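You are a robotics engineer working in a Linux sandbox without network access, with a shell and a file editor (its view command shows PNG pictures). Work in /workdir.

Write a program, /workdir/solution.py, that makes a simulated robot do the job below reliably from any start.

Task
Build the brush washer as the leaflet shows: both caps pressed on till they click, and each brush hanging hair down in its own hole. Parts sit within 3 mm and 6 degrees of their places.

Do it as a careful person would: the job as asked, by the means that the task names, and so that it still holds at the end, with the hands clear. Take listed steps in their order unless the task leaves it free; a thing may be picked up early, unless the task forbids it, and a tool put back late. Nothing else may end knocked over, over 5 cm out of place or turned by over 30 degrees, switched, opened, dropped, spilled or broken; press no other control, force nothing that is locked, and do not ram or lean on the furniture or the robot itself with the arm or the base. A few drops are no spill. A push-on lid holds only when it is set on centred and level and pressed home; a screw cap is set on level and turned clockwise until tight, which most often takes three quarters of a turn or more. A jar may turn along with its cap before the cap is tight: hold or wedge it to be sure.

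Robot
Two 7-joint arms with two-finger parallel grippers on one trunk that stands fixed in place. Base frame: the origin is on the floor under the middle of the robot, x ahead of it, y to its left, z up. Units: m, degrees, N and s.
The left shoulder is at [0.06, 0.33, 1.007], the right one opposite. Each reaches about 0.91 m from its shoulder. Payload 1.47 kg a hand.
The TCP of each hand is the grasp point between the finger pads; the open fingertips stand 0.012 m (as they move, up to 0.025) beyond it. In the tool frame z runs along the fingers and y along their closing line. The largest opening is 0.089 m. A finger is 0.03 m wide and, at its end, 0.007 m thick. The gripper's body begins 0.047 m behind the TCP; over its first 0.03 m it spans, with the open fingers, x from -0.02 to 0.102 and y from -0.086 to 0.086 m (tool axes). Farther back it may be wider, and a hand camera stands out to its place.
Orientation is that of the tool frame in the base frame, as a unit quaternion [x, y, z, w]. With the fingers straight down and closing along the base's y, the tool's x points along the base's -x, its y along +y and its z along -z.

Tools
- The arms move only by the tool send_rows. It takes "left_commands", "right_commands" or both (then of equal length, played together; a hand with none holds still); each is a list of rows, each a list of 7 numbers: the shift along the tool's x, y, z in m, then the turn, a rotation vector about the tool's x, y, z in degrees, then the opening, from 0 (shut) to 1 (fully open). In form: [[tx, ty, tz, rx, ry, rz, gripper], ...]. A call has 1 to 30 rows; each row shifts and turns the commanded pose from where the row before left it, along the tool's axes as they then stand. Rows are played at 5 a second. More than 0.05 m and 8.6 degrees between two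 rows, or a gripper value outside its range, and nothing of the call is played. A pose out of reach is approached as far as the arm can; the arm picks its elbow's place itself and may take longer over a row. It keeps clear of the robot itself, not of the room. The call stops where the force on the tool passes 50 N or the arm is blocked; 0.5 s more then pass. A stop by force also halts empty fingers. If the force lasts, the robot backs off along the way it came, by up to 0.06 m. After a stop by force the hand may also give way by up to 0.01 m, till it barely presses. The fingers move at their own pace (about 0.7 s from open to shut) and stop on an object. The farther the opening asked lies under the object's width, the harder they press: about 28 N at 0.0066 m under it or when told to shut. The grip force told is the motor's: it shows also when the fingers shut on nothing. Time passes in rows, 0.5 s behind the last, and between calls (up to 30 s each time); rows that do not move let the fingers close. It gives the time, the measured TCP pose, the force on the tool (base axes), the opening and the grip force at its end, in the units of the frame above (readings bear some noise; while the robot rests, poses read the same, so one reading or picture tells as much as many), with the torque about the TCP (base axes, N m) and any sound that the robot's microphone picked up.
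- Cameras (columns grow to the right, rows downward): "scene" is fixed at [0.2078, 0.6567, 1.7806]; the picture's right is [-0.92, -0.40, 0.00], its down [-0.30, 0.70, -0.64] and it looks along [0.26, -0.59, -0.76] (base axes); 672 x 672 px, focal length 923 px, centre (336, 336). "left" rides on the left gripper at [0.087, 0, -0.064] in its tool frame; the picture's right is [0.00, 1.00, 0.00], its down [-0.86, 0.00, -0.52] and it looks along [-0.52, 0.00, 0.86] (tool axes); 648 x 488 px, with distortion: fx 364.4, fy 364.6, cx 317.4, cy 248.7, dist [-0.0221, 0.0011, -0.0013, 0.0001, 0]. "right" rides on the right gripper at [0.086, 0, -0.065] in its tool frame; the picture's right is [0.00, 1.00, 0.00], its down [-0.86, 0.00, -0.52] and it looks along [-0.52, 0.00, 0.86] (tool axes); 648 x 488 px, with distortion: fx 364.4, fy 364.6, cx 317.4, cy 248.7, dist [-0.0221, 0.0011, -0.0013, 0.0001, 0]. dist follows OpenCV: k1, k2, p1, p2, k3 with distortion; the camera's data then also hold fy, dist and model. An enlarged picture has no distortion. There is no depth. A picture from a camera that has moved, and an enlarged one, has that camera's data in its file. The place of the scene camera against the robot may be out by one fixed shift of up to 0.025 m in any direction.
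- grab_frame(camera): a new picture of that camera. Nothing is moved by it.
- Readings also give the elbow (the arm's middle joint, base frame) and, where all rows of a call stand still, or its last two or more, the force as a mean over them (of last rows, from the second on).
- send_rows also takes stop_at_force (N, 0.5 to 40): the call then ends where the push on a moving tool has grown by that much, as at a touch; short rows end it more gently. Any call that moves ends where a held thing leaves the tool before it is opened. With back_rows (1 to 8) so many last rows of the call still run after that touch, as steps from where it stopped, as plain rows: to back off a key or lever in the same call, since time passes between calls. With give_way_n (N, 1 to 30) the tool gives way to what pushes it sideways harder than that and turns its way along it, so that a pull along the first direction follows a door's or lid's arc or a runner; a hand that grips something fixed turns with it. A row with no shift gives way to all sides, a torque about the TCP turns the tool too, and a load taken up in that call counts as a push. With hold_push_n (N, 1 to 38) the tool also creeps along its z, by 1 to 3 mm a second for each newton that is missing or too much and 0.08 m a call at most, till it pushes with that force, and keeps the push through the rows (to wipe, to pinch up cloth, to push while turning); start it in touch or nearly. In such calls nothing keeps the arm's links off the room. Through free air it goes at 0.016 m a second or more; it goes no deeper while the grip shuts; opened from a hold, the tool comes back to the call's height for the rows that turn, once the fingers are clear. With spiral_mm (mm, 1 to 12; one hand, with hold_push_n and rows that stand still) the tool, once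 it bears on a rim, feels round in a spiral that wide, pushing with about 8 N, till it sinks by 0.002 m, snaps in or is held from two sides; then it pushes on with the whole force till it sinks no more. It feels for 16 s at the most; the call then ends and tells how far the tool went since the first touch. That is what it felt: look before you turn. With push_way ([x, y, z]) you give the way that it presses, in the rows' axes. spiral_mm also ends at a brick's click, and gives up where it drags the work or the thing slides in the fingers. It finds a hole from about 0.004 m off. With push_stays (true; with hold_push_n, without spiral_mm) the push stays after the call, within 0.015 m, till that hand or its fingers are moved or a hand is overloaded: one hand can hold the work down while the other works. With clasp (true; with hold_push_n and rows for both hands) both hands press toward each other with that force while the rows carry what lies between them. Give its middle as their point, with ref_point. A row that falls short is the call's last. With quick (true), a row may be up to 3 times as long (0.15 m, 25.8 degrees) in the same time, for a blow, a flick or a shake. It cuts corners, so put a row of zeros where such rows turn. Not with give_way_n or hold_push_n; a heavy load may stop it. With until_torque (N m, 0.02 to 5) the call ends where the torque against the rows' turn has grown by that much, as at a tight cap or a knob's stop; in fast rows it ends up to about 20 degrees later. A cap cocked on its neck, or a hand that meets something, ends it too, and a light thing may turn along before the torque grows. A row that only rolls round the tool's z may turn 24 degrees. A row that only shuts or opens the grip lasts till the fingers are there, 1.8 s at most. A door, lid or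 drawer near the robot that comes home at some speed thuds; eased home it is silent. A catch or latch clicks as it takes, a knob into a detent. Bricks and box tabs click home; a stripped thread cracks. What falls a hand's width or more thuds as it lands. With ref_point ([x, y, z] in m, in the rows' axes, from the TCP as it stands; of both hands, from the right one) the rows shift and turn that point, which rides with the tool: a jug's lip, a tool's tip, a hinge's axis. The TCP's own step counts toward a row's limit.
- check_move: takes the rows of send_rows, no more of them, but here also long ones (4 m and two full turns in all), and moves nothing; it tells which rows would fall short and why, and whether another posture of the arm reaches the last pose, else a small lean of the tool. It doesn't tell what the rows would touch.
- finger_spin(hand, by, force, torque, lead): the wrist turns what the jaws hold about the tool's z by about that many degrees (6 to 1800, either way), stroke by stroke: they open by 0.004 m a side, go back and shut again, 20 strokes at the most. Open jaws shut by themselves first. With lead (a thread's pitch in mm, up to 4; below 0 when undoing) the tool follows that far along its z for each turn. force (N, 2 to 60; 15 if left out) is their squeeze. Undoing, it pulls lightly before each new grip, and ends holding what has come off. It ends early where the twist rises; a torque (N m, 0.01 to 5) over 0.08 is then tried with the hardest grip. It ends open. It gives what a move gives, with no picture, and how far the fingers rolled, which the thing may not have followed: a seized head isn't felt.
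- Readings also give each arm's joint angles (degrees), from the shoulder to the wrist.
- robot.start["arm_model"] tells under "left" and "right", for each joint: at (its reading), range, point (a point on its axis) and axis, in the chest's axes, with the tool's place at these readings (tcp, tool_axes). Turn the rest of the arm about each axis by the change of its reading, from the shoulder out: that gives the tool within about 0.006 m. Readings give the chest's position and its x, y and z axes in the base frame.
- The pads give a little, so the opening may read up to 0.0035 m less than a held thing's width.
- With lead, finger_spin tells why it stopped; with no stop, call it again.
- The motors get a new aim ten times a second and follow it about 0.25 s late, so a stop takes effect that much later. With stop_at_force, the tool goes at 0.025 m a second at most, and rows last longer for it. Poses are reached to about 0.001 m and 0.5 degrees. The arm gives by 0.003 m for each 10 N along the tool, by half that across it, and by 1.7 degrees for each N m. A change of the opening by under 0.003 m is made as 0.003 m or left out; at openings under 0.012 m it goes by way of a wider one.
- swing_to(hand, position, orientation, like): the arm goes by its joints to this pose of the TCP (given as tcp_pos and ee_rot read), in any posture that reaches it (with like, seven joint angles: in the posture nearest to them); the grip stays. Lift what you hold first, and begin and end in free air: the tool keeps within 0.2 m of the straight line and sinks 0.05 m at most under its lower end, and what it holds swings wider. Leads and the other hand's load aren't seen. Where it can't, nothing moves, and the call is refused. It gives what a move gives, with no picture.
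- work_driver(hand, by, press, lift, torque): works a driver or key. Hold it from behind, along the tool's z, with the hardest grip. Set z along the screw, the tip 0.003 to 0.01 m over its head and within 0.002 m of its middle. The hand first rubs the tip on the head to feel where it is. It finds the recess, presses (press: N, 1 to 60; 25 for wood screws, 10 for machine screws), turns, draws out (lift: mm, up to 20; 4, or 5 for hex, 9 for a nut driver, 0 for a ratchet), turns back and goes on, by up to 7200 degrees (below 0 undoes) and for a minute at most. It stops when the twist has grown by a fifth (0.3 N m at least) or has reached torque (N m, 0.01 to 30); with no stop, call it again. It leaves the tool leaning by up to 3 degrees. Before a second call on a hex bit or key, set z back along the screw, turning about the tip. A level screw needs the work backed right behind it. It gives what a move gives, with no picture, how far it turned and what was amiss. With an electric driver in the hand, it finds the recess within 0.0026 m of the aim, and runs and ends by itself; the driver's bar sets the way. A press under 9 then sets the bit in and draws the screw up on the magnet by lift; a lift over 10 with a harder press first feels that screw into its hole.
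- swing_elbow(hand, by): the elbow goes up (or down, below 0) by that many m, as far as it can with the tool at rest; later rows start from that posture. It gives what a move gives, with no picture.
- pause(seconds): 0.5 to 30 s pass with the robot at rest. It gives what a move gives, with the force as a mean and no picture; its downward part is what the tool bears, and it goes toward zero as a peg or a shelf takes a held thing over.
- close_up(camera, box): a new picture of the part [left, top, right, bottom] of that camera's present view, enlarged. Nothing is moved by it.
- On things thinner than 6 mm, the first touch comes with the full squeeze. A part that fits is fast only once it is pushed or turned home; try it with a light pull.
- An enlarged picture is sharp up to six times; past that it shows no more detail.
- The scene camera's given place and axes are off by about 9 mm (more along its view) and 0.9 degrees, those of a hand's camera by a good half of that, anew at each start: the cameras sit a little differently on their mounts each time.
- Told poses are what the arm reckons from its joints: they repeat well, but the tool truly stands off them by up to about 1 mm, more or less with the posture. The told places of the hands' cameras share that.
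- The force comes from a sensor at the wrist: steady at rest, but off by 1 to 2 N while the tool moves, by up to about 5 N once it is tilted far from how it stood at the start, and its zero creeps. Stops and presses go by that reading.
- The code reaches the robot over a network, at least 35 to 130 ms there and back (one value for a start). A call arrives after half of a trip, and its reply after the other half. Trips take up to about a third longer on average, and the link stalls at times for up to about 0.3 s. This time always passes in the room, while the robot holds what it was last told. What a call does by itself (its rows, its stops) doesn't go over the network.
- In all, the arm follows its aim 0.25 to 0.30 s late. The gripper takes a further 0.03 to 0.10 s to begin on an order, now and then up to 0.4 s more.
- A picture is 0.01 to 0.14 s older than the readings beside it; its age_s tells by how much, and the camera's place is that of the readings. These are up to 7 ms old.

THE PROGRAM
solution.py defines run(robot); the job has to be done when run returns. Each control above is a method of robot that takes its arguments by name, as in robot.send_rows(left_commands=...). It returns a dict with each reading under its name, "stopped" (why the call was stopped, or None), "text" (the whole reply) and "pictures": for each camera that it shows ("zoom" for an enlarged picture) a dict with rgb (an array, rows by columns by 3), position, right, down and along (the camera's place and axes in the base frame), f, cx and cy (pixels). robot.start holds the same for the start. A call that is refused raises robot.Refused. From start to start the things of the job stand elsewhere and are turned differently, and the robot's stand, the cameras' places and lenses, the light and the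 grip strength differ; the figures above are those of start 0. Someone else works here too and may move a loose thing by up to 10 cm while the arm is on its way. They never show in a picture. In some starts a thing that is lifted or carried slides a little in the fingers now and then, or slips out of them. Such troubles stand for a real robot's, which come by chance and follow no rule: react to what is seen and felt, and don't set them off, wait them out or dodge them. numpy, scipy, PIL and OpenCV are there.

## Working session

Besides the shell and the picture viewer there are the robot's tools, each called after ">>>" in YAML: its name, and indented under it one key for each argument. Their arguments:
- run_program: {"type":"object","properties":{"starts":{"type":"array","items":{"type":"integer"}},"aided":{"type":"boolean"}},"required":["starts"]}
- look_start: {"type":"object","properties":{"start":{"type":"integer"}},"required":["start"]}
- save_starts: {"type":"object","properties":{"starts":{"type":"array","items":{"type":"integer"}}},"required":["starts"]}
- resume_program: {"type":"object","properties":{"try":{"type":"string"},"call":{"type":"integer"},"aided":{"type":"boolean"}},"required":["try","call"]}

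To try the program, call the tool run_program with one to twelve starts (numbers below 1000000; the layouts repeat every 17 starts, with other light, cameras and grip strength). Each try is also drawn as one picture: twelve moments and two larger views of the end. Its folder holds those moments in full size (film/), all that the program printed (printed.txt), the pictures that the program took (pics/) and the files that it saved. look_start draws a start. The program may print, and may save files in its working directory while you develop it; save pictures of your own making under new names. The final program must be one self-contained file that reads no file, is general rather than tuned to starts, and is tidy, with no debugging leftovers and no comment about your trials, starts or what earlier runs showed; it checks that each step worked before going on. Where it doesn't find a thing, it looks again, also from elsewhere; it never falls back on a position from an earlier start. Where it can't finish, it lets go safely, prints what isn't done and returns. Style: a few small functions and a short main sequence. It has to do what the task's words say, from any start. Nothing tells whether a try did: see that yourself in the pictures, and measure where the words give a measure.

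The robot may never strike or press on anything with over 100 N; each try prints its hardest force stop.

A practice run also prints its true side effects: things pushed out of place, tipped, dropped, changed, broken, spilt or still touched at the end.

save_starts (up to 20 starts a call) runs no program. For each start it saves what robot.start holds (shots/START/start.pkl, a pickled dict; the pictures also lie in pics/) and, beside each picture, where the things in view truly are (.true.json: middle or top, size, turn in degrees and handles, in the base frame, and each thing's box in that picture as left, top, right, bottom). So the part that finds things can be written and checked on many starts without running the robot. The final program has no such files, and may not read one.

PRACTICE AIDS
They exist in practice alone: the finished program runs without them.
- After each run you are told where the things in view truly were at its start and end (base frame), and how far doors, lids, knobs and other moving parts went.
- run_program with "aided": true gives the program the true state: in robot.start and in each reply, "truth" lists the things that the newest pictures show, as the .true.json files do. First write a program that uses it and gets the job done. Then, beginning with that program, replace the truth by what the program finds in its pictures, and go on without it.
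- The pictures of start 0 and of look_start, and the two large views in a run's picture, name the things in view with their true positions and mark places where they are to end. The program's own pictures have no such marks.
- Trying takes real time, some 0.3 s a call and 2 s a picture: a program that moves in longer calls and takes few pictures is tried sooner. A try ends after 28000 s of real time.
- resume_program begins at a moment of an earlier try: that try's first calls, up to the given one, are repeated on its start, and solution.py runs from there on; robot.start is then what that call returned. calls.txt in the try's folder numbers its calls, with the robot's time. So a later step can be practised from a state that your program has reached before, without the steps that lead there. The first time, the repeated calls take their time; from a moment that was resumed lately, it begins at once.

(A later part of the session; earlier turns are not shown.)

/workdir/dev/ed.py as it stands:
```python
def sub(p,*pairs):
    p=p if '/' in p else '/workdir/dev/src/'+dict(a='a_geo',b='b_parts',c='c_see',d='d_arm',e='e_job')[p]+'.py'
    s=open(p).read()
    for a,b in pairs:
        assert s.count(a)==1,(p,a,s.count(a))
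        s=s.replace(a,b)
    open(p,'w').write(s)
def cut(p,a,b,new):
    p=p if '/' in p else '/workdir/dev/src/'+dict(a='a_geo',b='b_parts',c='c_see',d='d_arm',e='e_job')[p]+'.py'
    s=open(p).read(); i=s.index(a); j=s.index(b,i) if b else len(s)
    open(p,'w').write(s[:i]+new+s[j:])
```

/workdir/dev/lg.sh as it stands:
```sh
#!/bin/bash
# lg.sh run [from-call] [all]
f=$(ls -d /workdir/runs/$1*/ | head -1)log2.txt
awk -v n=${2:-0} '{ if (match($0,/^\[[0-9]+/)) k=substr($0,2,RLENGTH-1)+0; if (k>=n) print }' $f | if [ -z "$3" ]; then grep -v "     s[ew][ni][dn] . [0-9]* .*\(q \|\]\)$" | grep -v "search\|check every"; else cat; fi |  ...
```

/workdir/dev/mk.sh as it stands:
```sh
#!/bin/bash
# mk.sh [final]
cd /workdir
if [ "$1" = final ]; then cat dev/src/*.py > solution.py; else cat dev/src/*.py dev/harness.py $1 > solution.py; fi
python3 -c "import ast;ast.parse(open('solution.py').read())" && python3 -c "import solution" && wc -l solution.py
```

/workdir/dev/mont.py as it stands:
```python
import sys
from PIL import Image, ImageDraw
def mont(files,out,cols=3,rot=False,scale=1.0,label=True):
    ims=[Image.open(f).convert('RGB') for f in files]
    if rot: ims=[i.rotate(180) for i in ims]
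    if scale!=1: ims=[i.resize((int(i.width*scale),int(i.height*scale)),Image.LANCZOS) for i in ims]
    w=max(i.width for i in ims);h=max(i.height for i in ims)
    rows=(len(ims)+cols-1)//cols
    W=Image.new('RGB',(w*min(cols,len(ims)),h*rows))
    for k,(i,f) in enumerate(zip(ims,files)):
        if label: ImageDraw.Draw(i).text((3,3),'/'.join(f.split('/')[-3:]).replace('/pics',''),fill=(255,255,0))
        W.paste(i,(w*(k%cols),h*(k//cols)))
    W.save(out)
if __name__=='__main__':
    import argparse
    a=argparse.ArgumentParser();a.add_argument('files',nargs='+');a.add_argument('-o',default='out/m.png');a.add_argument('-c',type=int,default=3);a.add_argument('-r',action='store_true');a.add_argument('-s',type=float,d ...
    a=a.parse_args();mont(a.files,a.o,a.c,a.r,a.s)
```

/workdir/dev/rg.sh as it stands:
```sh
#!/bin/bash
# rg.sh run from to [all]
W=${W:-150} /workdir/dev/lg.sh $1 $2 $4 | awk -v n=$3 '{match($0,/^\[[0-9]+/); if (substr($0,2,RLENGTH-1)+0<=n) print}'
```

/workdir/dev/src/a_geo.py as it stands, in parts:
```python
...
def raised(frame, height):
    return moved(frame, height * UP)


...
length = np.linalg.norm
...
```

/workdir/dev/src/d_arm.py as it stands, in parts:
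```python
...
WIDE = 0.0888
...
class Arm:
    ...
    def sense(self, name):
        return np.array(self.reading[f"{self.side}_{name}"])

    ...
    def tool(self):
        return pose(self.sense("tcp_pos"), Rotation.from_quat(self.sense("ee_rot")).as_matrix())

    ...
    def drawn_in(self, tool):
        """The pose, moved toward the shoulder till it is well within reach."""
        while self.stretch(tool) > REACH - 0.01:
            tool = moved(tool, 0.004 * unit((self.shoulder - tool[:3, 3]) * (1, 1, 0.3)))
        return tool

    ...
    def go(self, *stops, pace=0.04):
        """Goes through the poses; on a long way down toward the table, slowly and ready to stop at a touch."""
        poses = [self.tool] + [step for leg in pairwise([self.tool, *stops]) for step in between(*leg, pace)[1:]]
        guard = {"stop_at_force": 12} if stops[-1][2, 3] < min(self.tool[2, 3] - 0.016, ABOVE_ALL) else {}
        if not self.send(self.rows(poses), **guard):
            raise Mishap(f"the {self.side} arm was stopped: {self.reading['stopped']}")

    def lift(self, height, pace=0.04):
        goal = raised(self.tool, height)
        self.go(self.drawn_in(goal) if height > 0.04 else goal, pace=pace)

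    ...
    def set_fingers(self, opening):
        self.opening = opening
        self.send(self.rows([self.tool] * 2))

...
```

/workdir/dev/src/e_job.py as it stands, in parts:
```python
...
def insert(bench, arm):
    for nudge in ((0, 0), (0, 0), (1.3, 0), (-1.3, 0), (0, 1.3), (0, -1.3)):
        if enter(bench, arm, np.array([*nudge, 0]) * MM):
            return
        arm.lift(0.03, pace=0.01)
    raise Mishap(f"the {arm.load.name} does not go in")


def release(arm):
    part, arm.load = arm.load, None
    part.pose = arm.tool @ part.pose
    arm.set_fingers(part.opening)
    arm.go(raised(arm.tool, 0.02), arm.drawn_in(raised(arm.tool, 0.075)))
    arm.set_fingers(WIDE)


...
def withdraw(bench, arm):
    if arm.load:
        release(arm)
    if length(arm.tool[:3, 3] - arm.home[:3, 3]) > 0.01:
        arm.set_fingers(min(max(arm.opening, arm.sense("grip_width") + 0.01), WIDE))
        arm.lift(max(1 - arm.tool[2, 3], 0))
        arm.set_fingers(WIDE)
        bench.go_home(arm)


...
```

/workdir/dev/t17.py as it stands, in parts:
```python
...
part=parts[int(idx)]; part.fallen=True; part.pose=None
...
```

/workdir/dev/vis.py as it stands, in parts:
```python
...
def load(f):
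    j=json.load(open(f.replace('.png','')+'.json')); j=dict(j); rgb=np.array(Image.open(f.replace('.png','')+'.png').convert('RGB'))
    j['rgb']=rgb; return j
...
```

>>> resume_program:
  try: "042_start168"
  call: 606
  aided: true

```text
start 168: the program ran to its end; ended at 908 s after 8 calls; force stops 0; side effects: none; picture: runs/044_start168/film.png
truly, at the start (base frame, m): washer base middle [0.645, 0.007, 0.774], turned -84.0 degrees; rinsing pot middle [0.622, 0.351, 0.792], turned -90.0 degrees; pot sieve middle [0.621, 0.261, 0.801], turned -90.0 degrees; washer post middle [0.712, 0.355, 0.845], turned -90.0 degrees; washer post middle [0.712, 0.295, 0.845], turned -90.0 degrees; brush rail middle [0.72, -0.278, 0.769], turned -90.0 degrees; orange brush middle [0.629, -0.28, 0.778], turned 0.0 degrees; teal brush middle [0.673, -0.28, 0.778], turned 0.0 degrees; pink brush middle [0.585, -0.281, 0.778], turned 0.0 degrees; post cap middle [0.711, 0.205, 0.772], turned -90.0 degrees; post cap middle [0.656, 0.206, 0.772], turned -90.0 degrees; blank sheet middle [0.63, -0.51, 0.76], its own corners [[0.549, -0.433, 0.761], [0.561, -0.598, 0.761], [0.71, -0.587, 0.761], [0.699, -0.423, 0.761]], 100% lying open
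truly, at the end (base frame, m): washer base middle [0.645, 0.007, 0.774], turned -84.0 degrees; rinsing pot middle [0.615, 0.004, 0.8], turned -84.0 degrees; pot sieve middle [0.615, 0.005, 0.813], turned -84.0 degrees; washer post middle [0.67, 0.108, 0.853], turned -97.0 degrees; washer post middle [0.691, -0.084, 0.853], turned -86.0 degrees; brush rail middle [0.678, 0.01, 0.928], turned -82.0 degrees; orange brush middle [0.629, -0.28, 0.778], turned 0.0 degrees; teal brush middle [0.673, -0.28, 0.778], turned 0.0 degrees; pink brush middle [0.585, -0.281, 0.778], turned 0.0 degrees; post cap middle [0.711, 0.205, 0.772], turned -90.0 degrees; post cap middle [0.657, 0.206, 0.772], turned -90.0 degrees; washer part tray middle [0.656, 0.286, 0.77], turned -90.0 degrees; washer leaflet middle [0.865, 0.045, 0.893], turned -90.0 degrees; brush drawer middle [0.696, 0.09, 0.648], slid to 0.0 (shut 0.0, open 0.3)
truly, parts that move: brush drawer slides from 0 (shut) to 300 (open) mm: 0 at the start, 0 to 0 on the way, 0 at the end; mixing flap turns from 0 (shut) to 180 (open) degrees: 180 at the start, 180 to 180 on the way, 180 at the end
before rail [681, 12, 918] t1;
wide rail [681, -3, 921] t2;
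lifted rail [678, 10, 928] t8;
```

```bash
cd /workdir && cat > /tmp/e.py <<'EOF'
import sys; sys.path.insert(0,'/workdir/dev')
from ed import *
sub('e',
("""    arm.go(raised(arm.tool, 0.02), arm.drawn_in(raised(arm.tool, 0.075)))
    arm.set_fingers(WIDE)
""","""    arm.go(raised(arm.tool, 0.02), arm.drawn_in(raised(arm.tool, 0.075)))
"""),
("""    release(arm)
    part.built = True
""","""    release(arm)
    arm.set_fingers(WIDE)
    part.built = True
"""),
("""    if arm.load:
        release(arm)
    if length(arm.tool[:3, 3] - arm.home[:3, 3]) > 0.01:
        arm.set_fingers(min(max(arm.opening, arm.sense("grip_width") + 0.01), WIDE))
        arm.lift(max(1 - arm.tool[2, 3], 0))
""","""    if arm.load:
        release(arm)
    elif arm.opening == 0:
        arm.set_fingers(min(arm.sense("grip_width") + 0.01, WIDE))
    if length(arm.tool[:3, 3] - arm.home[:3, 3]) > 0.01:
        arm.lift(max(1 - arm.tool[2, 3], 0))
"""))
EOF
python3 /tmp/e.py; cat dev/t17.py; W=190 dev/lg.sh 042_start167 | grep -n -E 'MISHAP|search|TRI|=====' | head -40; ls runs/042_start167*/ | grep -v '^v' | tr '\n' ' '
```

```text
"""offline fallen search: t17.py RUN STATE picno part_index side x y"""
from load import *
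import json,time
from PIL import Image
run,state,pic,idx,side=sys.argv[1:6]; d=glob.glob(f'/workdir/runs/{run}*/')[0]
st=pickle.load(open(d+f'state{state}.pkl','rb')); base,trays,parts=kit()
for t,(p,s,b) in zip((base,*trays,*parts),st['things']): t.pose,t.seat,t.built=p,s,b
P=json.load(open(d+f'pics/{pic}_zoom.json')); P['rgb']=np.array(Image.open(d+f'pics/{pic}_zoom.png').convert('RGB'))
v=View(P,camera_pose(P)@st['arms'][int(side)][1]); v.rgb=P['rgb']
part=parts[int(idx)]; part.fallen=True; part.pose=None
B=Bench.__new__(Bench); B.base,B.trays,B.parts,B.arms=base,trays,parts,[]
others=B.things()
t=time.time(); F=search(part,v,others,np.array([*v.eye[:2],TABLE]),B.floor); print(time.time()-t)
im=v.rgb.copy()
for i,f in enumerate(F):
    g,s=locate(f,v,others,.005); print(i,centre(f.name,f.pose)*1e3,round(f.pose[2,2],2),round(s,2))
    for p in v.pixels(put(f.pose,outline(f,v,others,3)[0])): cv2.circle(im,tuple(p.astype(int).tolist()),0,(255,0,0) if i else (0,255,0))
cv2.imwrite('/workdir/out/a.png',np.hstack([im[...,::-1],np.dstack([(v.likeness(part.colour,1.2)*255).astype(np.uint8)]*3)]))
if len(sys.argv)>6:
    st0=pickle.load(open(f"/workdir/shots/{int(d.split('start')[1][:-1])%17}/start.pkl",'rb'))
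    class R: start=st0; Refused=KeyError
    B.arms=[Arm(R,'left'),Arm(R,'right')]; Arm.can_pass=lambda s,*a:True
    part.pose=F[int(sys.argv[6])].pose if len(sys.argv)==7 else pose(np.array(eval(sys.argv[7]))*MM,Rotation.align_vectors([eval(sys.argv[8])],[UP])[0].as_matrix())
    arm,g,take=plan(B,part); A,G=part.pose@take@inverse(g),B.place(part)@inverse(g)
    print(arm.side,[i for i,x in enumerate(part.grips) if x is g],crowding(B,part,A),crowding(B,part,G),A[:3,2],G[:3,2])
44:[133 166s] ===== pot
51:[152 199s] MISHAP forced pot
63:[206 281s] ===== sieve
71:[225 312s] MISHAP forced sieve
79:[260 372s] MISHAP the sieve slipped out of the fingers
90:[292 425s] TRI sieve 0.12 at [ 537.8 -273.8 791.9] axis [-0.16, 0.87, -0.47] err [ -66.2 -121.8 -7.6] tilt 116 1.5s
91:[292 425s] TRI sieve 0.08 at [ 517.2 -193.5 844.4] axis [0.1, -0.62, -0.78] err [-77.1 -96.3 33.5] tilt 116 1.6s
106:[320 470s] TRI sieve 0.19 at [659.4 -77.3 784.5] axis [-0.98, 0.13, -0.14] err [25.1 47.5 -2.8] tilt 116 2.2s
107:[320 470s] TRI sieve 0.20 at [587.5 -66.9 771.9] axis [0.99, -0.14, 0.02] err [26.1 47.9 -9.4] tilt 116 2.3s
150:[380 557s] TRI sieve 0.18 at [655.8 -84.8 790.2] axis [-0.98, 0.17, -0.14] err [21.7 41.6 3.2] tilt 116 2.9s
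151:[380 557s] TRI sieve 0.16 at [587.8 -70.9 784.4] axis [0.99, -0.17, -0.0] err [26.3 43. 2.2] tilt 116 2.4s
188:[430 624s] TRI sieve 0.27 at [ 636.7 -258.3 766.7] axis [-0.93, -0.03, -0.36] err [ 4.2 -139.6 -28.7] tilt 116 1.5s
189:[430 624s] TRI sieve 0.30 at [ 566.4 -257.9 768.3] axis [1.0, 0.05, -0.05] err [ 5.4 -136. -15.5] tilt 116 2.1s
226:[488 714s] TRI sieve 0.16 at [ 573.2 -265.9 806.7] axis [0.03, -0.92, -0.39] err [ -23.7 -180. 10.4] tilt 116 2.0s
227:[488 714s] TRI sieve 0.17 at [ 570.7 -326.2 809.3] axis [-0.01, 0.93, -0.36] err [ -27.7 -171.7 14. ] tilt 116 1.8s
264:[528 762s] MISHAP the sieve is nowhere to be seen
269:[553 800s] TRI sieve 0.21 at [745.7 -47.4 786.3] axis [0.1, 0.99, -0.06] err [151.3 109.4 2.2] tilt 116 2.1s
270:[553 800s] TRI sieve 0.21 at [754.5 45.5 813.7] axis [-0.13, -0.91, -0.4] err [151.5 131.9 17. ] tilt 116 2.4s
277:[569 826s] TRI sieve 0.23 at [ 637.6 -152.5 772.6] axis [-0.1, 0.93, -0.35] err [ 35.8 2. -22.3] tilt 116 2.8s
278:[569 826s] TRI sieve 0.23 at [620.3 -60.4 755.3] axis [-0.1, -0.99, -0.04] err [ 18.5 22.8 -28.1] tilt 116 2.3s
293:[597 870s] TRI sieve 0.13 at [659.4 -80.5 773.5] axis [-0.96, 0.18, -0.2] err [ 25.8 46.3 -16. ] tilt 116 1.9s
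294:[597 870s] TRI sieve 0.07 at [591.4 -68.9 758.1] axis [0.98, -0.12, 0.14] err [ 29.7 46.6 -18.8] tilt 116 1.9s
297:[609 890s] TRI sieve 0.20 at [681.6 78. 773.8] axis [-0.91, 0.13, -0.4] err [ 50. 202.6 -23. ] tilt 116 2.1s
298:[609 890s] TRI sieve 0.20 at [609.1 73.1 746.8] axis [0.98, -0.14, 0.12] err [ 47.5 187.8 -30.6] tilt 116 2.1s
317:[641 937s] TRI sieve 0.15 at [703.7 -58.9 812.7] axis [-0.89, 0.0, -0.45] err [72.7 61.2 14.1] tilt 116 1.9s
318:[641 937s] TRI sieve 0.14 at [629.2 -44.1 789.5] axis [1.0, -0.06, 0.05] err [68. 73.5 9.3] tilt 116 2.1s
347:[683 997s] TRI sieve 0.11 at [677.3 64.3 779.6] axis [-0.91, 0.13, -0.39] err [ 45.5 189. -16.7] tilt 116 1.8s
348:[683 997s] TRI sieve 0.21 at [608. 71. 756.] axis [0.99, -0.11, 0.12] err [ 46.5 186.9 -21.6] tilt 116 1.9s
381:[733 1071s] TRI sieve 0.31 at [ 558.9 -252.4 772.6] axis [0.99, -0.01, -0.16] err [ -2.6 -132.8 -15.4] tilt 116 1.6s
382:[733 1071s] TRI sieve 0.27 at [ 634.3 -262. 756.4] axis [-1.0, -0.03, 0.03] err [ -0.7 -143.3 -24.6] tilt 116 2.1s
385:[745 1092s] TRI sieve 0.28 at [ 571.5 -329. 762.9] axis [0.99, 0.04, 0.13] err [ 10.2 -207.7 -14.3] tilt 116 1.8s
386:[745 1092s] TRI sieve 0.22 at [ 636.2 -326.9 787.9] axis [-1.0, -0.02, 0.05] err [ 1.3 -207.6 7.8] tilt 116 2.1s
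389:[757 1114s] TRI sieve 0.32 at [ 559.5 -254.5 777.3] axis [0.99, 0.03, -0.11] err [ -1.8 -133.4 -8.9] tilt 116 1.6s
390:[757 1114s] TRI sieve 0.27 at [ 632.4 -262.3 758.8] axis [-1.0, -0.03, 0.03] err [ -2.5 -143.6 -21.9] tilt 116 1.8s
393:[769 1134s] TRI sieve 0.33 at [ 628.9 -261.9 770.3] axis [-1.0, -0.04, -0.03] err [ -6.1 -143.3 -12.7] tilt 116 2.1s
394:[769 1134s] TRI sieve 0.24 at [ 558.1 -265.6 769.2] axis [0.99, 0.06, -0.09] err [ -3.1 -143.5 -16.1] tilt 116 3.1s
403:[787 1165s] TRI sieve 0.29 at [ 561. -265.8 768.4] axis [0.98, 0.06, -0.21] err [ -0.9 -143.5 -21.4] tilt 116 1.7s
404:[787 1165s] TRI sieve 0.27 at [ 631.4 -264.2 762.9] axis [-0.99, -0.0, -0.14] err [ -3.2 -144.2 -24.2] tilt 116 2.5s
415:[811 1204s] TRI sieve 0.29 at [ 585.9 -327.4 776.1] axis [-0.97, -0.08, -0.21] err [ -48.1 -210.3 -13.7] tilt 116 1.8s
416:[811 1204s] TRI sieve 0.05 at [ 493.8 -317.6 763.6] axis [1.0, 0.04, 0.02] err [ -67.2 -195.9 -17.5] tilt 116 2.6s
calls.txt film film.png fits.pkl log2.txt pics printed.txt solution.py state133.pkl state206.pkl tris.pkl 
```

```bash
cd /workdir && W=230 dev/rg.sh 042_start167 254 300 all | cut -c1-230; ls runs/042_start167/pics | sed -n '1,200p' | tr '\n' ' ' | grep -o -E '(27[0-9]|28[0-9]|29[0-9])_zoom.png' | tr '\n' ' '
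```

```text
[254 363s] see sieve 0.39 at [566.3 265.4 764. ] moved [0.2 0.4 0. ] [-0. -0. 0.1] err [1.3 0.4 0. ] tilt 0
[255 365s] send r 1 [561.2 262.1 864.9] F [-0.4, 0.1, 0.0] w 34.0 0 q 
[256 366s] send r 1 [561.3 262.2 857.5] F [-0.3, 0.1, -0.1] w 34.0 0 q 
[257 367s] send r 4 [561. 261.9 840.3] F [-0.4, 0.3, -0.2] w 34.0 0 q 
[258 368s] send r 1 [561. 261.8 840.6] F [-0.3, 0.1, 0.3] w 15.5 28 q 
[259 369s] send r 2 [560.3 261.8 859.7] F [-0.3, -0.2, -0.7] w 15.5 28 q 
[259 369s] VANT sieve [ 0. -60. 0.]
[260 372s] send r 10 [556.6 -52.9 930.8] F [-0.4, 0.1, -0.1] w 0.0 23 q [-84, -15, 114, 129, 27, 15, -12] stopped in row 10 (right hand): the held thing left the tool; the commanded pose is now the measured one
[260 372s] MISHAP the sieve slipped out of the fingers
[261 373s] send r 1 [556.7 -52.9 930.9] F [-0.4, 0.1, 0.0] w 10.1 0 q 
[262 374s] send r 2 [557. -53.4 999.2] F [-0.3, -0.4, -0.4] w 10.1 0 q 
[263 376s] send r 1 [556.9 -52.9 999.4] F [-0.2, 0.0, -0.2] w 88.8 0 q 
[264 379s] send r 14 [ 419.2 -449.4 1101.3] F [-0.2, 0.0, -0.5] w 88.8 0 q [-39, -43, 11, 141, 27, 56, -40]
[265 380s] send r 1 [ 420.8 -449.9 1100.1] F [-0.4, -0.1, -0.1] w 88.8 0 q 
[266 384s] swin r 0 [ 420.3 -449.9 1099.7] F [-0.5, 0.1, -0.3] w 88.8 0 q [-126, 74, 138, 137, -55, 78, 25]
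[267 387s] send r 11 [ 455.9 -62.5 1102.4] F [-0.4, -0.1, 0.0] w 88.8 0 q [-92, 45, 133, 141, -68, 34, 48]
[268 388s] send r 2 [ 456.3 -63.6 1057.3] F [-0.2, 0.1, -0.1] w 88.8 0 q 
[270 389s] see base 0.44 at [591.9 5. 760. ] moved [-1.1 -0.5 0. ] [-0. -0. -0.] err [-0.1 -1. 0. ] tilt 0
[270 389s] see sieve 0.06 at [554.2 11.2 776. ] moved [-8.1 2.1 0. ] [-0. -0. -0.4] err [-43.8 131.2 31. ] tilt 116
[271 391s] send r 4 [ 528.2 -68.8 1080.7] F [-0.3, 0.2, -0.1] w 88.8 0 q 
[272 392s] send r 1 [ 527.8 -70.5 1080.8] F [-0.4, 0.0, -0.2] w 88.8 0 q 
[274 393s] search sieve 7.0s [717.8 24.3 798.6] [716.7 -20.1 798.6] [ 594.4 -149.3 798.6] [ 534.6 -271.1 801. ] [ 614.3 -123.1 760. ] [804.4 7.2 797. ] [ 567. -150.6 798.6] [ 591.1 -151.4 785. ] [713. 28.5 809. ] [ 667.4 -148.1 77
[276 402s] see sieve 0.25 at [718. 25. 798.6] moved [ 0.2 0.7 -0. ] [-0. -0. 0.7] err [ 84.3 146.2 6.8] tilt 116
[276 402s] see sieve 0.26 at [715.4 22.9 806.9] moved [-2.3 -1.4 8.3] [-0.1 0.1 -0.1] err [ 81.8 144.6 15.2] tilt 116
[278 404s] see sieve 0.22 at [719. -19.8 798.6] moved [ 2.3 0.3 -0. ] [ 0. -0. 1.1] err [ 85.3 101.3 6.8] tilt 116
[278 404s] see sieve 0.26 at [714. -16.7 811.6] moved [-2.6 3.4 13. ] [ 0.4 -0.8 1.2] err [ 80.5 104.4 19.3] tilt 116
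[280 406s] see sieve 0.19 at [ 595.2 -148.2 798.6] moved [ 0.7 1. -0. ] [ 0. 0. -0.6] err [-4. 7.4 6.8] tilt 116
[280 406s] see sieve 0.21 at [ 590.5 -145.7 809.3] moved [-3.9 3.5 10.7] [ 0.5 0. -0.2] err [-8.9 10. 17.8] tilt 116
[282 408s] see sieve 0.37 at [ 540.6 -269.1 801. ] moved [ 6. 1.9 -0. ] [-0. -0. -1.6] err [ -63.4 -116.4 2.8] tilt 116
[282 408s] see sieve 0.38 at [ 540.4 -269.9 798.8] moved [ 5.7 1.1 -2.2] [-1.8 -0.4 -1.5] err [ -63.7 -117.8 -0.5] tilt 116
[283 412s] send r 10 [ 400.1 -127.1 1081.6] F [-0.1, 0.1, -0.6] w 88.8 0 q [-87, 21, 153, 129, -61, 93, 117]
[284 413s] send r 1 [ 400. -127. 1064.3] F [-0.4, 0.1, -0.1] w 88.8 0 q 
[287 418s] send r 14 [ 451.3 -383. 1064.3] F [-0.3, 0.2, -0.5] w 88.8 0 q [-111, 100, 118, 134, -44, 72, -36]
[288 418s] send r 1 [ 451.7 -384.9 1064.7] F [-0.6, 0.1, -0.2] w 88.8 0 q 
[291 423s] send r 10 [ 528.9 -71.6 1080.6] F [-0.4, 0.3, -0.1] w 88.8 0 q [-72, 33, 115, 119, -46, 50, 32]
[292 425s] send r 1 [ 527.5 -69.2 1080.9] F [-0.4, 0.2, -0.1] w 88.8 0 q 
[292 425s] TRI sieve 0.12 at [ 537.8 -273.8 791.9] axis [-0.16, 0.87, -0.47] err [ -66.2 -121.8 -7.6] tilt 116 1.5s
[292 425s] TRI sieve 0.08 at [ 517.2 -193.5 844.4] axis [0.1, -0.62, -0.78] err [-77.1 -96.3 33.5] tilt 116 1.6s
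[294 429s] see sieve 0.20 at [ 613.9 -122.7 760. ] moved [-0.4 0.3 -0. ] [-0. 0. 1.7] err [15.9 -2.7 15. ] tilt 116
[294 429s] see sieve 0.27 at [ 615.2 -122.3 748.6] moved [ 0.9 0.8 -11.4] [ 0.3 -0.4 -5.7] err [16.9 -2.4 3.6] tilt 116
[296 432s] see sieve 0.14 at [803.7 5.4 797. ] moved [-0.7 -1.8 0. ] [-0. -0. -2.8] err [173.3 132.9 -1.2] tilt 116
[296 432s] see sieve 0.20 at [798. 2.9 815.2] moved [-6.4 -4.4 18.2] [-0.2 0.6 1.1] err [167. 128.1 17.3] tilt 116
[298 434s] see sieve 0.14 at [ 565.2 -149.1 798.6] moved [-1.8 1.4 0. ] [ 0. 0. -2.2] err [-33.9 6.5 6.8] tilt 116
[298 434s] see sieve 0.22 at [ 565.4 -152.1 783.7] moved [ -1.5 -1.5 -14.9] [ 2.1 0.1 -1.9] err [-33.9 3.9 -6.7] tilt 116
[300 436s] see sieve 0.24 at [ 590.7 -151.2 785. ] moved [-0.4 0.2 -0. ] [ 0. -0. -1.8] err [-5.4 5.7 0.4] tilt 116
[300 436s] see sieve 0.25 at [ 590.9 -151.6 783.3] moved [-0.2 -0.2 -1.7] [ 0.3 -0.6 -1.6] err [-5.3 5.3 -1.1] tilt 116
```

```bash
cd /workdir && D=$(ls -d runs/042_start167*) && ls $D/pics | head -70 | tail -30 | tr '\n' ' '; python3 dev/mont.py $D/v280_sieve.jpg $D/v294_sieve.jpg $D/v300_sieve.jpg $D/v276_sieve.jpg -c 2 -s 0.8 -o out/a.png
```

```text
079_zoom.json 079_zoom.png 084_zoom.json 084_zoom.png 089_zoom.json 089_zoom.png 094_zoom.json 094_zoom.png 099_zoom.json 099_zoom.png 1007_zoom.json 1007_zoom.png 1011_zoom.json 1011_zoom.png 1013_zoom.json 1013_zoom.png 1015_zoom.json 1015_zoom.png 1017_zoom.json 1017_zoom.png 1019_zoom.json 1019_zoom.png 101_zoom.json 101_zoom.png 1021_zoom.json 1021_zoom.png 1023_zoom.json 1023_zoom.png 1025_zoom.json 1025_zoom.png 
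```

View /workdir/out/a.png

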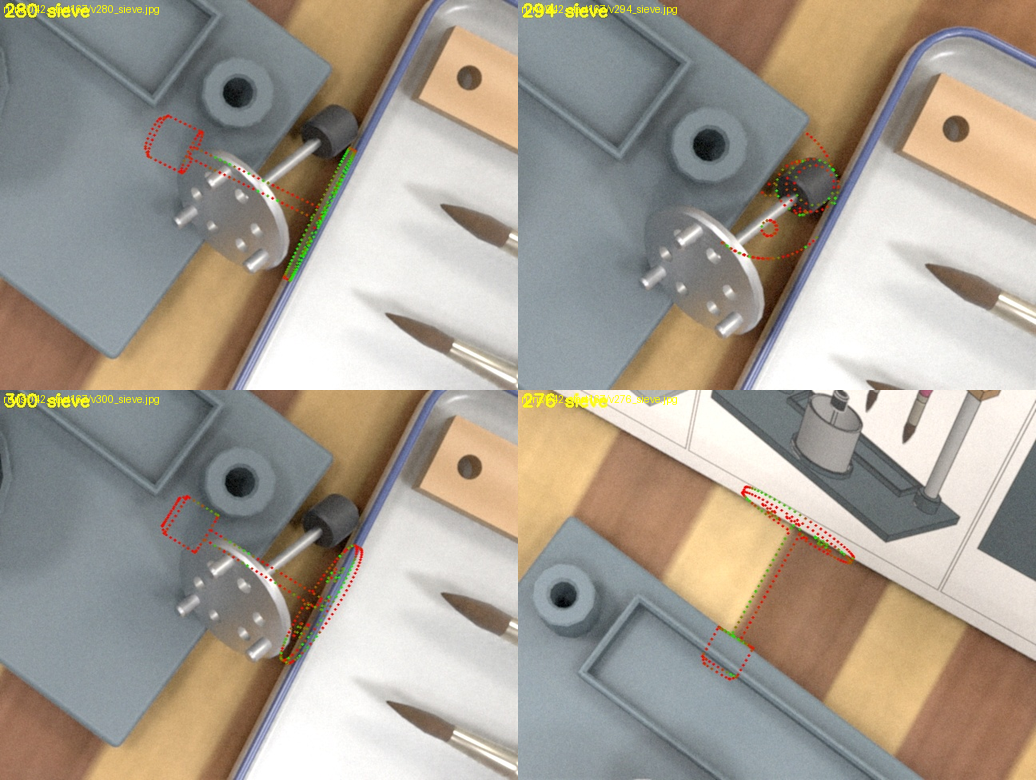

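```bash
cd /workdir/dev && cat load.py | head -30; ./mk.sh final; python3 t17.py 042_start167 206 274 1 1
```

```text
import sys,glob,pickle,re,numpy as np,cv2
sys.path.insert(0,'/workdir')
src=''.join(open(f).read() for f in sorted(glob.glob('/workdir/dev/src/*.py')))
import types; S=types.ModuleType('S'); sys.modules['S']=S; exec(compile(src,'src','exec'),S.__dict__)
from S import *
np.set_printoptions(precision=1,suppress=True,linewidth=200)
NM={'base':'washer base','pot':'rinsing pot','sieve':'pot sieve','post':'washer post','cap':'post cap','rail':'brush rail'}
H={'base':28,'pot':56,'sieve':74,'post':159,'cap':16,'rail':10,'tray':18}
def fits(pat):
    for f in sorted(glob.glob(f'/workdir/runs/{pat}*/fits.pkl')):
        with open(f,'rb') as h:
            while True:
                try: r=pickle.load(h)
                except EOFError: break
                r['run']=f.split('/')[-2]; r['name']=r['thing']['name']; yield r
def centre(name,P): return put(P,(0,0,H.get(name,174)*MM/2))
def true(r,c):
    T=[t for t in r.get('truth') or [] if t['name'].endswith(NM.get(r['name'],r['name']))]
    return min(T,key=lambda t:length(t['centre']-c)) if T else None
def body(d):
    s=Shape([drum(0,1,1)]); s.blocks,s.solids,s.drawn=d['blocks'],d['solids'],len(d['blocks']); return Body(s,d['pose'])
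def view(r):
    pic=dict(r['pic'],rgb=cv2.imdecode(r['pic']['rgb'],1)); v=View(pic,r['camera']); v.rgb=pic['rgb']; return v
def thing(r):
    b,t,p=kit(); x=next(x for x in (b,*t,*p) if x.name==r['name']); x.pose=r['thing']['pose'].copy()
    if r.get('built'): x.built=True
    return x
def draw(v,b,others,name):
    im=v.rgb.astype(np.float32); im=(255*(im/max(np.percentile(im,98),1)).clip(0,1)**.7).astype(np.uint8)
    P,T=outline(b,v,others)
1207 solution.pyTraceback (most recent call last):
  File "/workdir/dev/t17.py", line 8, in <module>
    P=json.load(open(d+f'pics/{pic}_zoom.json')); P['rgb']=np.array(Image.open(d+f'pics/{pic}_zoom.png').convert('RGB'))
                ~~~~^^^^^^^^^^^^^^^^^^^^^^^^^^^
FileNotFoundError: [Errno 2] No such file or directory: '/workdir/runs/042_start167/pics/274_zoom.json'
```

```bash
cd /workdir/dev && ls ../runs/042_start167/pics | grep -E '^2[6-8].*png' | tr '\n' ' '; python3 t17.py 042_start167 206 275 1 1
```

```text
261_zoom.png 280_zoom.png 282_zoom.png Traceback (most recent call last):
  File "/workdir/dev/t17.py", line 8, in <module>
    P=json.load(open(d+f'pics/{pic}_zoom.json')); P['rgb']=np.array(Image.open(d+f'pics/{pic}_zoom.png').convert('RGB'))
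                ~~~~^^^^^^^^^^^^^^^^^^^^^^^^^^^
FileNotFoundError: [Errno 2] No such file or directory: '/workdir/runs/042_start167/pics/275_zoom.json'
```

View /workdir/out/a.png

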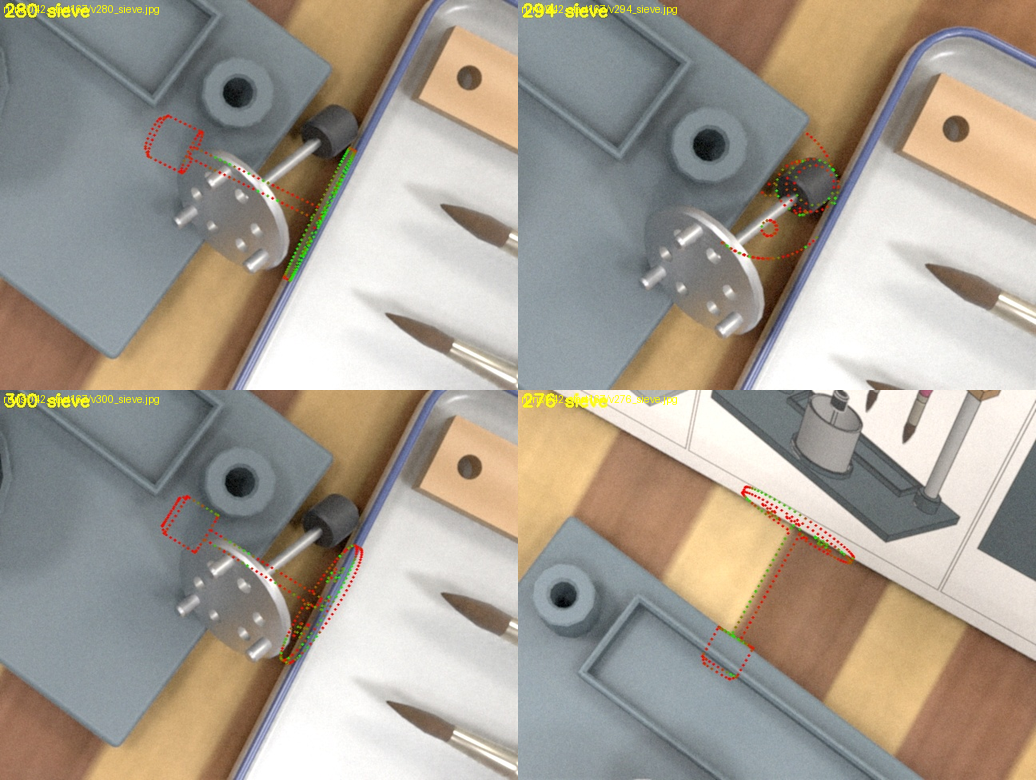

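```bash
cd /workdir/dev && python3 t17.py 042_start167 206 282 1 1
```

```text
41.21125626564026
0 [563.8 268.7 801. ] 1.0 0.39
1 [554.6 261.1 807.7] 0.86 0.19
```

View /workdir/out/a.png

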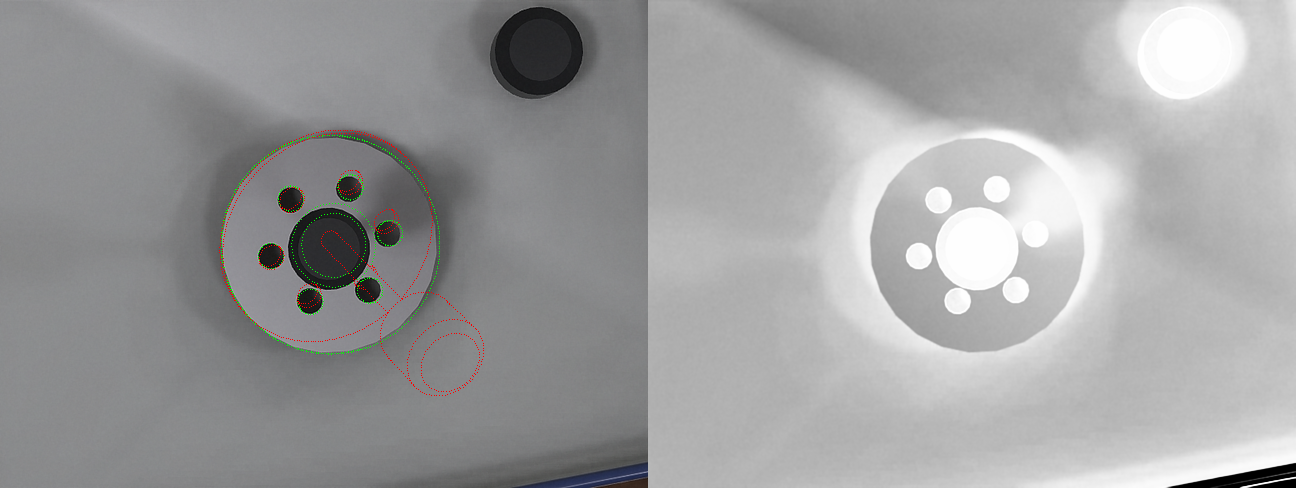

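```bash
cd /workdir/dev && python3 - <<'EOF'
import json,glob,re
L=sorted((int(re.findall(r'(\d+)_zoom',f)[0]),f) for f in glob.glob('/workdir/runs/042_start167/pics/*_zoom.json'))
for n,f in L:
    P=json.load(open(f))
    if 283<n<420 and P['f']<400: print(n,round(P['f']),[round(x,3) for x in P['position']])
EOF
```

```text
314 354 [0.563, -0.051, 1.18]
350 354 [0.641, -0.001, 1.18]
386 354 [0.48, 0.002, 1.18]
411 354 [0.64, -0.219, 1.18]
```

```bash
cd /workdir/dev && python3 t17.py 042_start167 206 314 1 1
```

```text
5.759016275405884
0 [ 538.  -235.7  784.8] -0.44 0.32
1 [681.  -18.3 788.8] -0.26 0.34
2 [ 592.9 -113.6  788.8] -0.26 0.33
3 [ 589.  -115.2  782.4] -0.07 0.23
4 [ 666.3 -167.   807.7] 0.86 0.26
5 [ 672.4 -161.5  801. ] 1.0 0.26
6 [638.9  83.5 815.7] 0.86 0.26
7 [ 572.3 -115.8  782.4] -0.07 0.25
8 [ 640.8 -107.4  788.8] -0.26 0.24
9 [ 561.2 -116.5  782.4] -0.07 0.23
```

View /workdir/out/a.png

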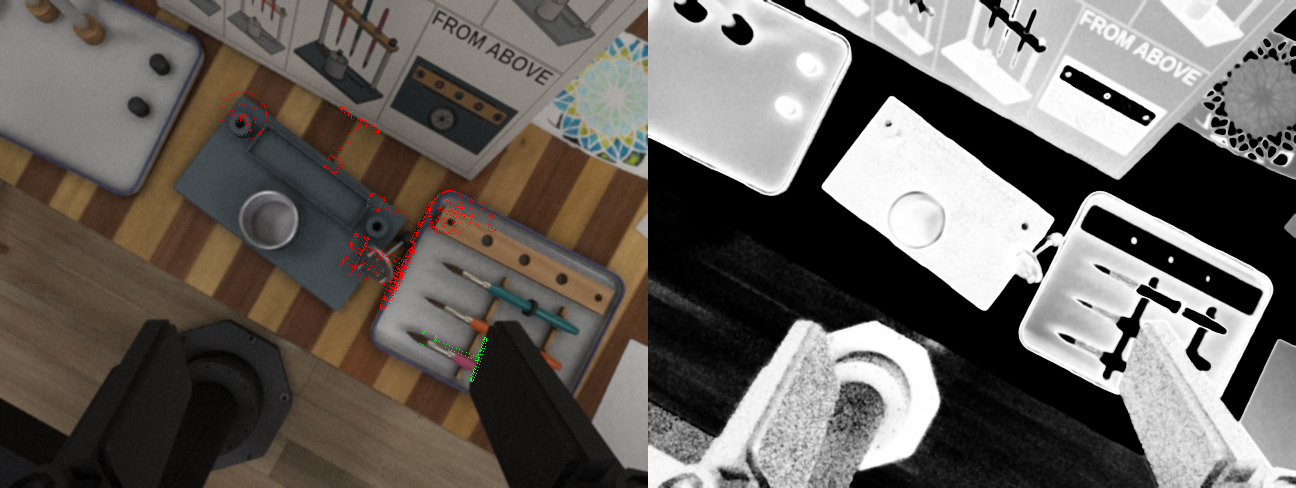

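```bash
cd /workdir
dev/mk.sh
```

```text
1318 solution.py
```

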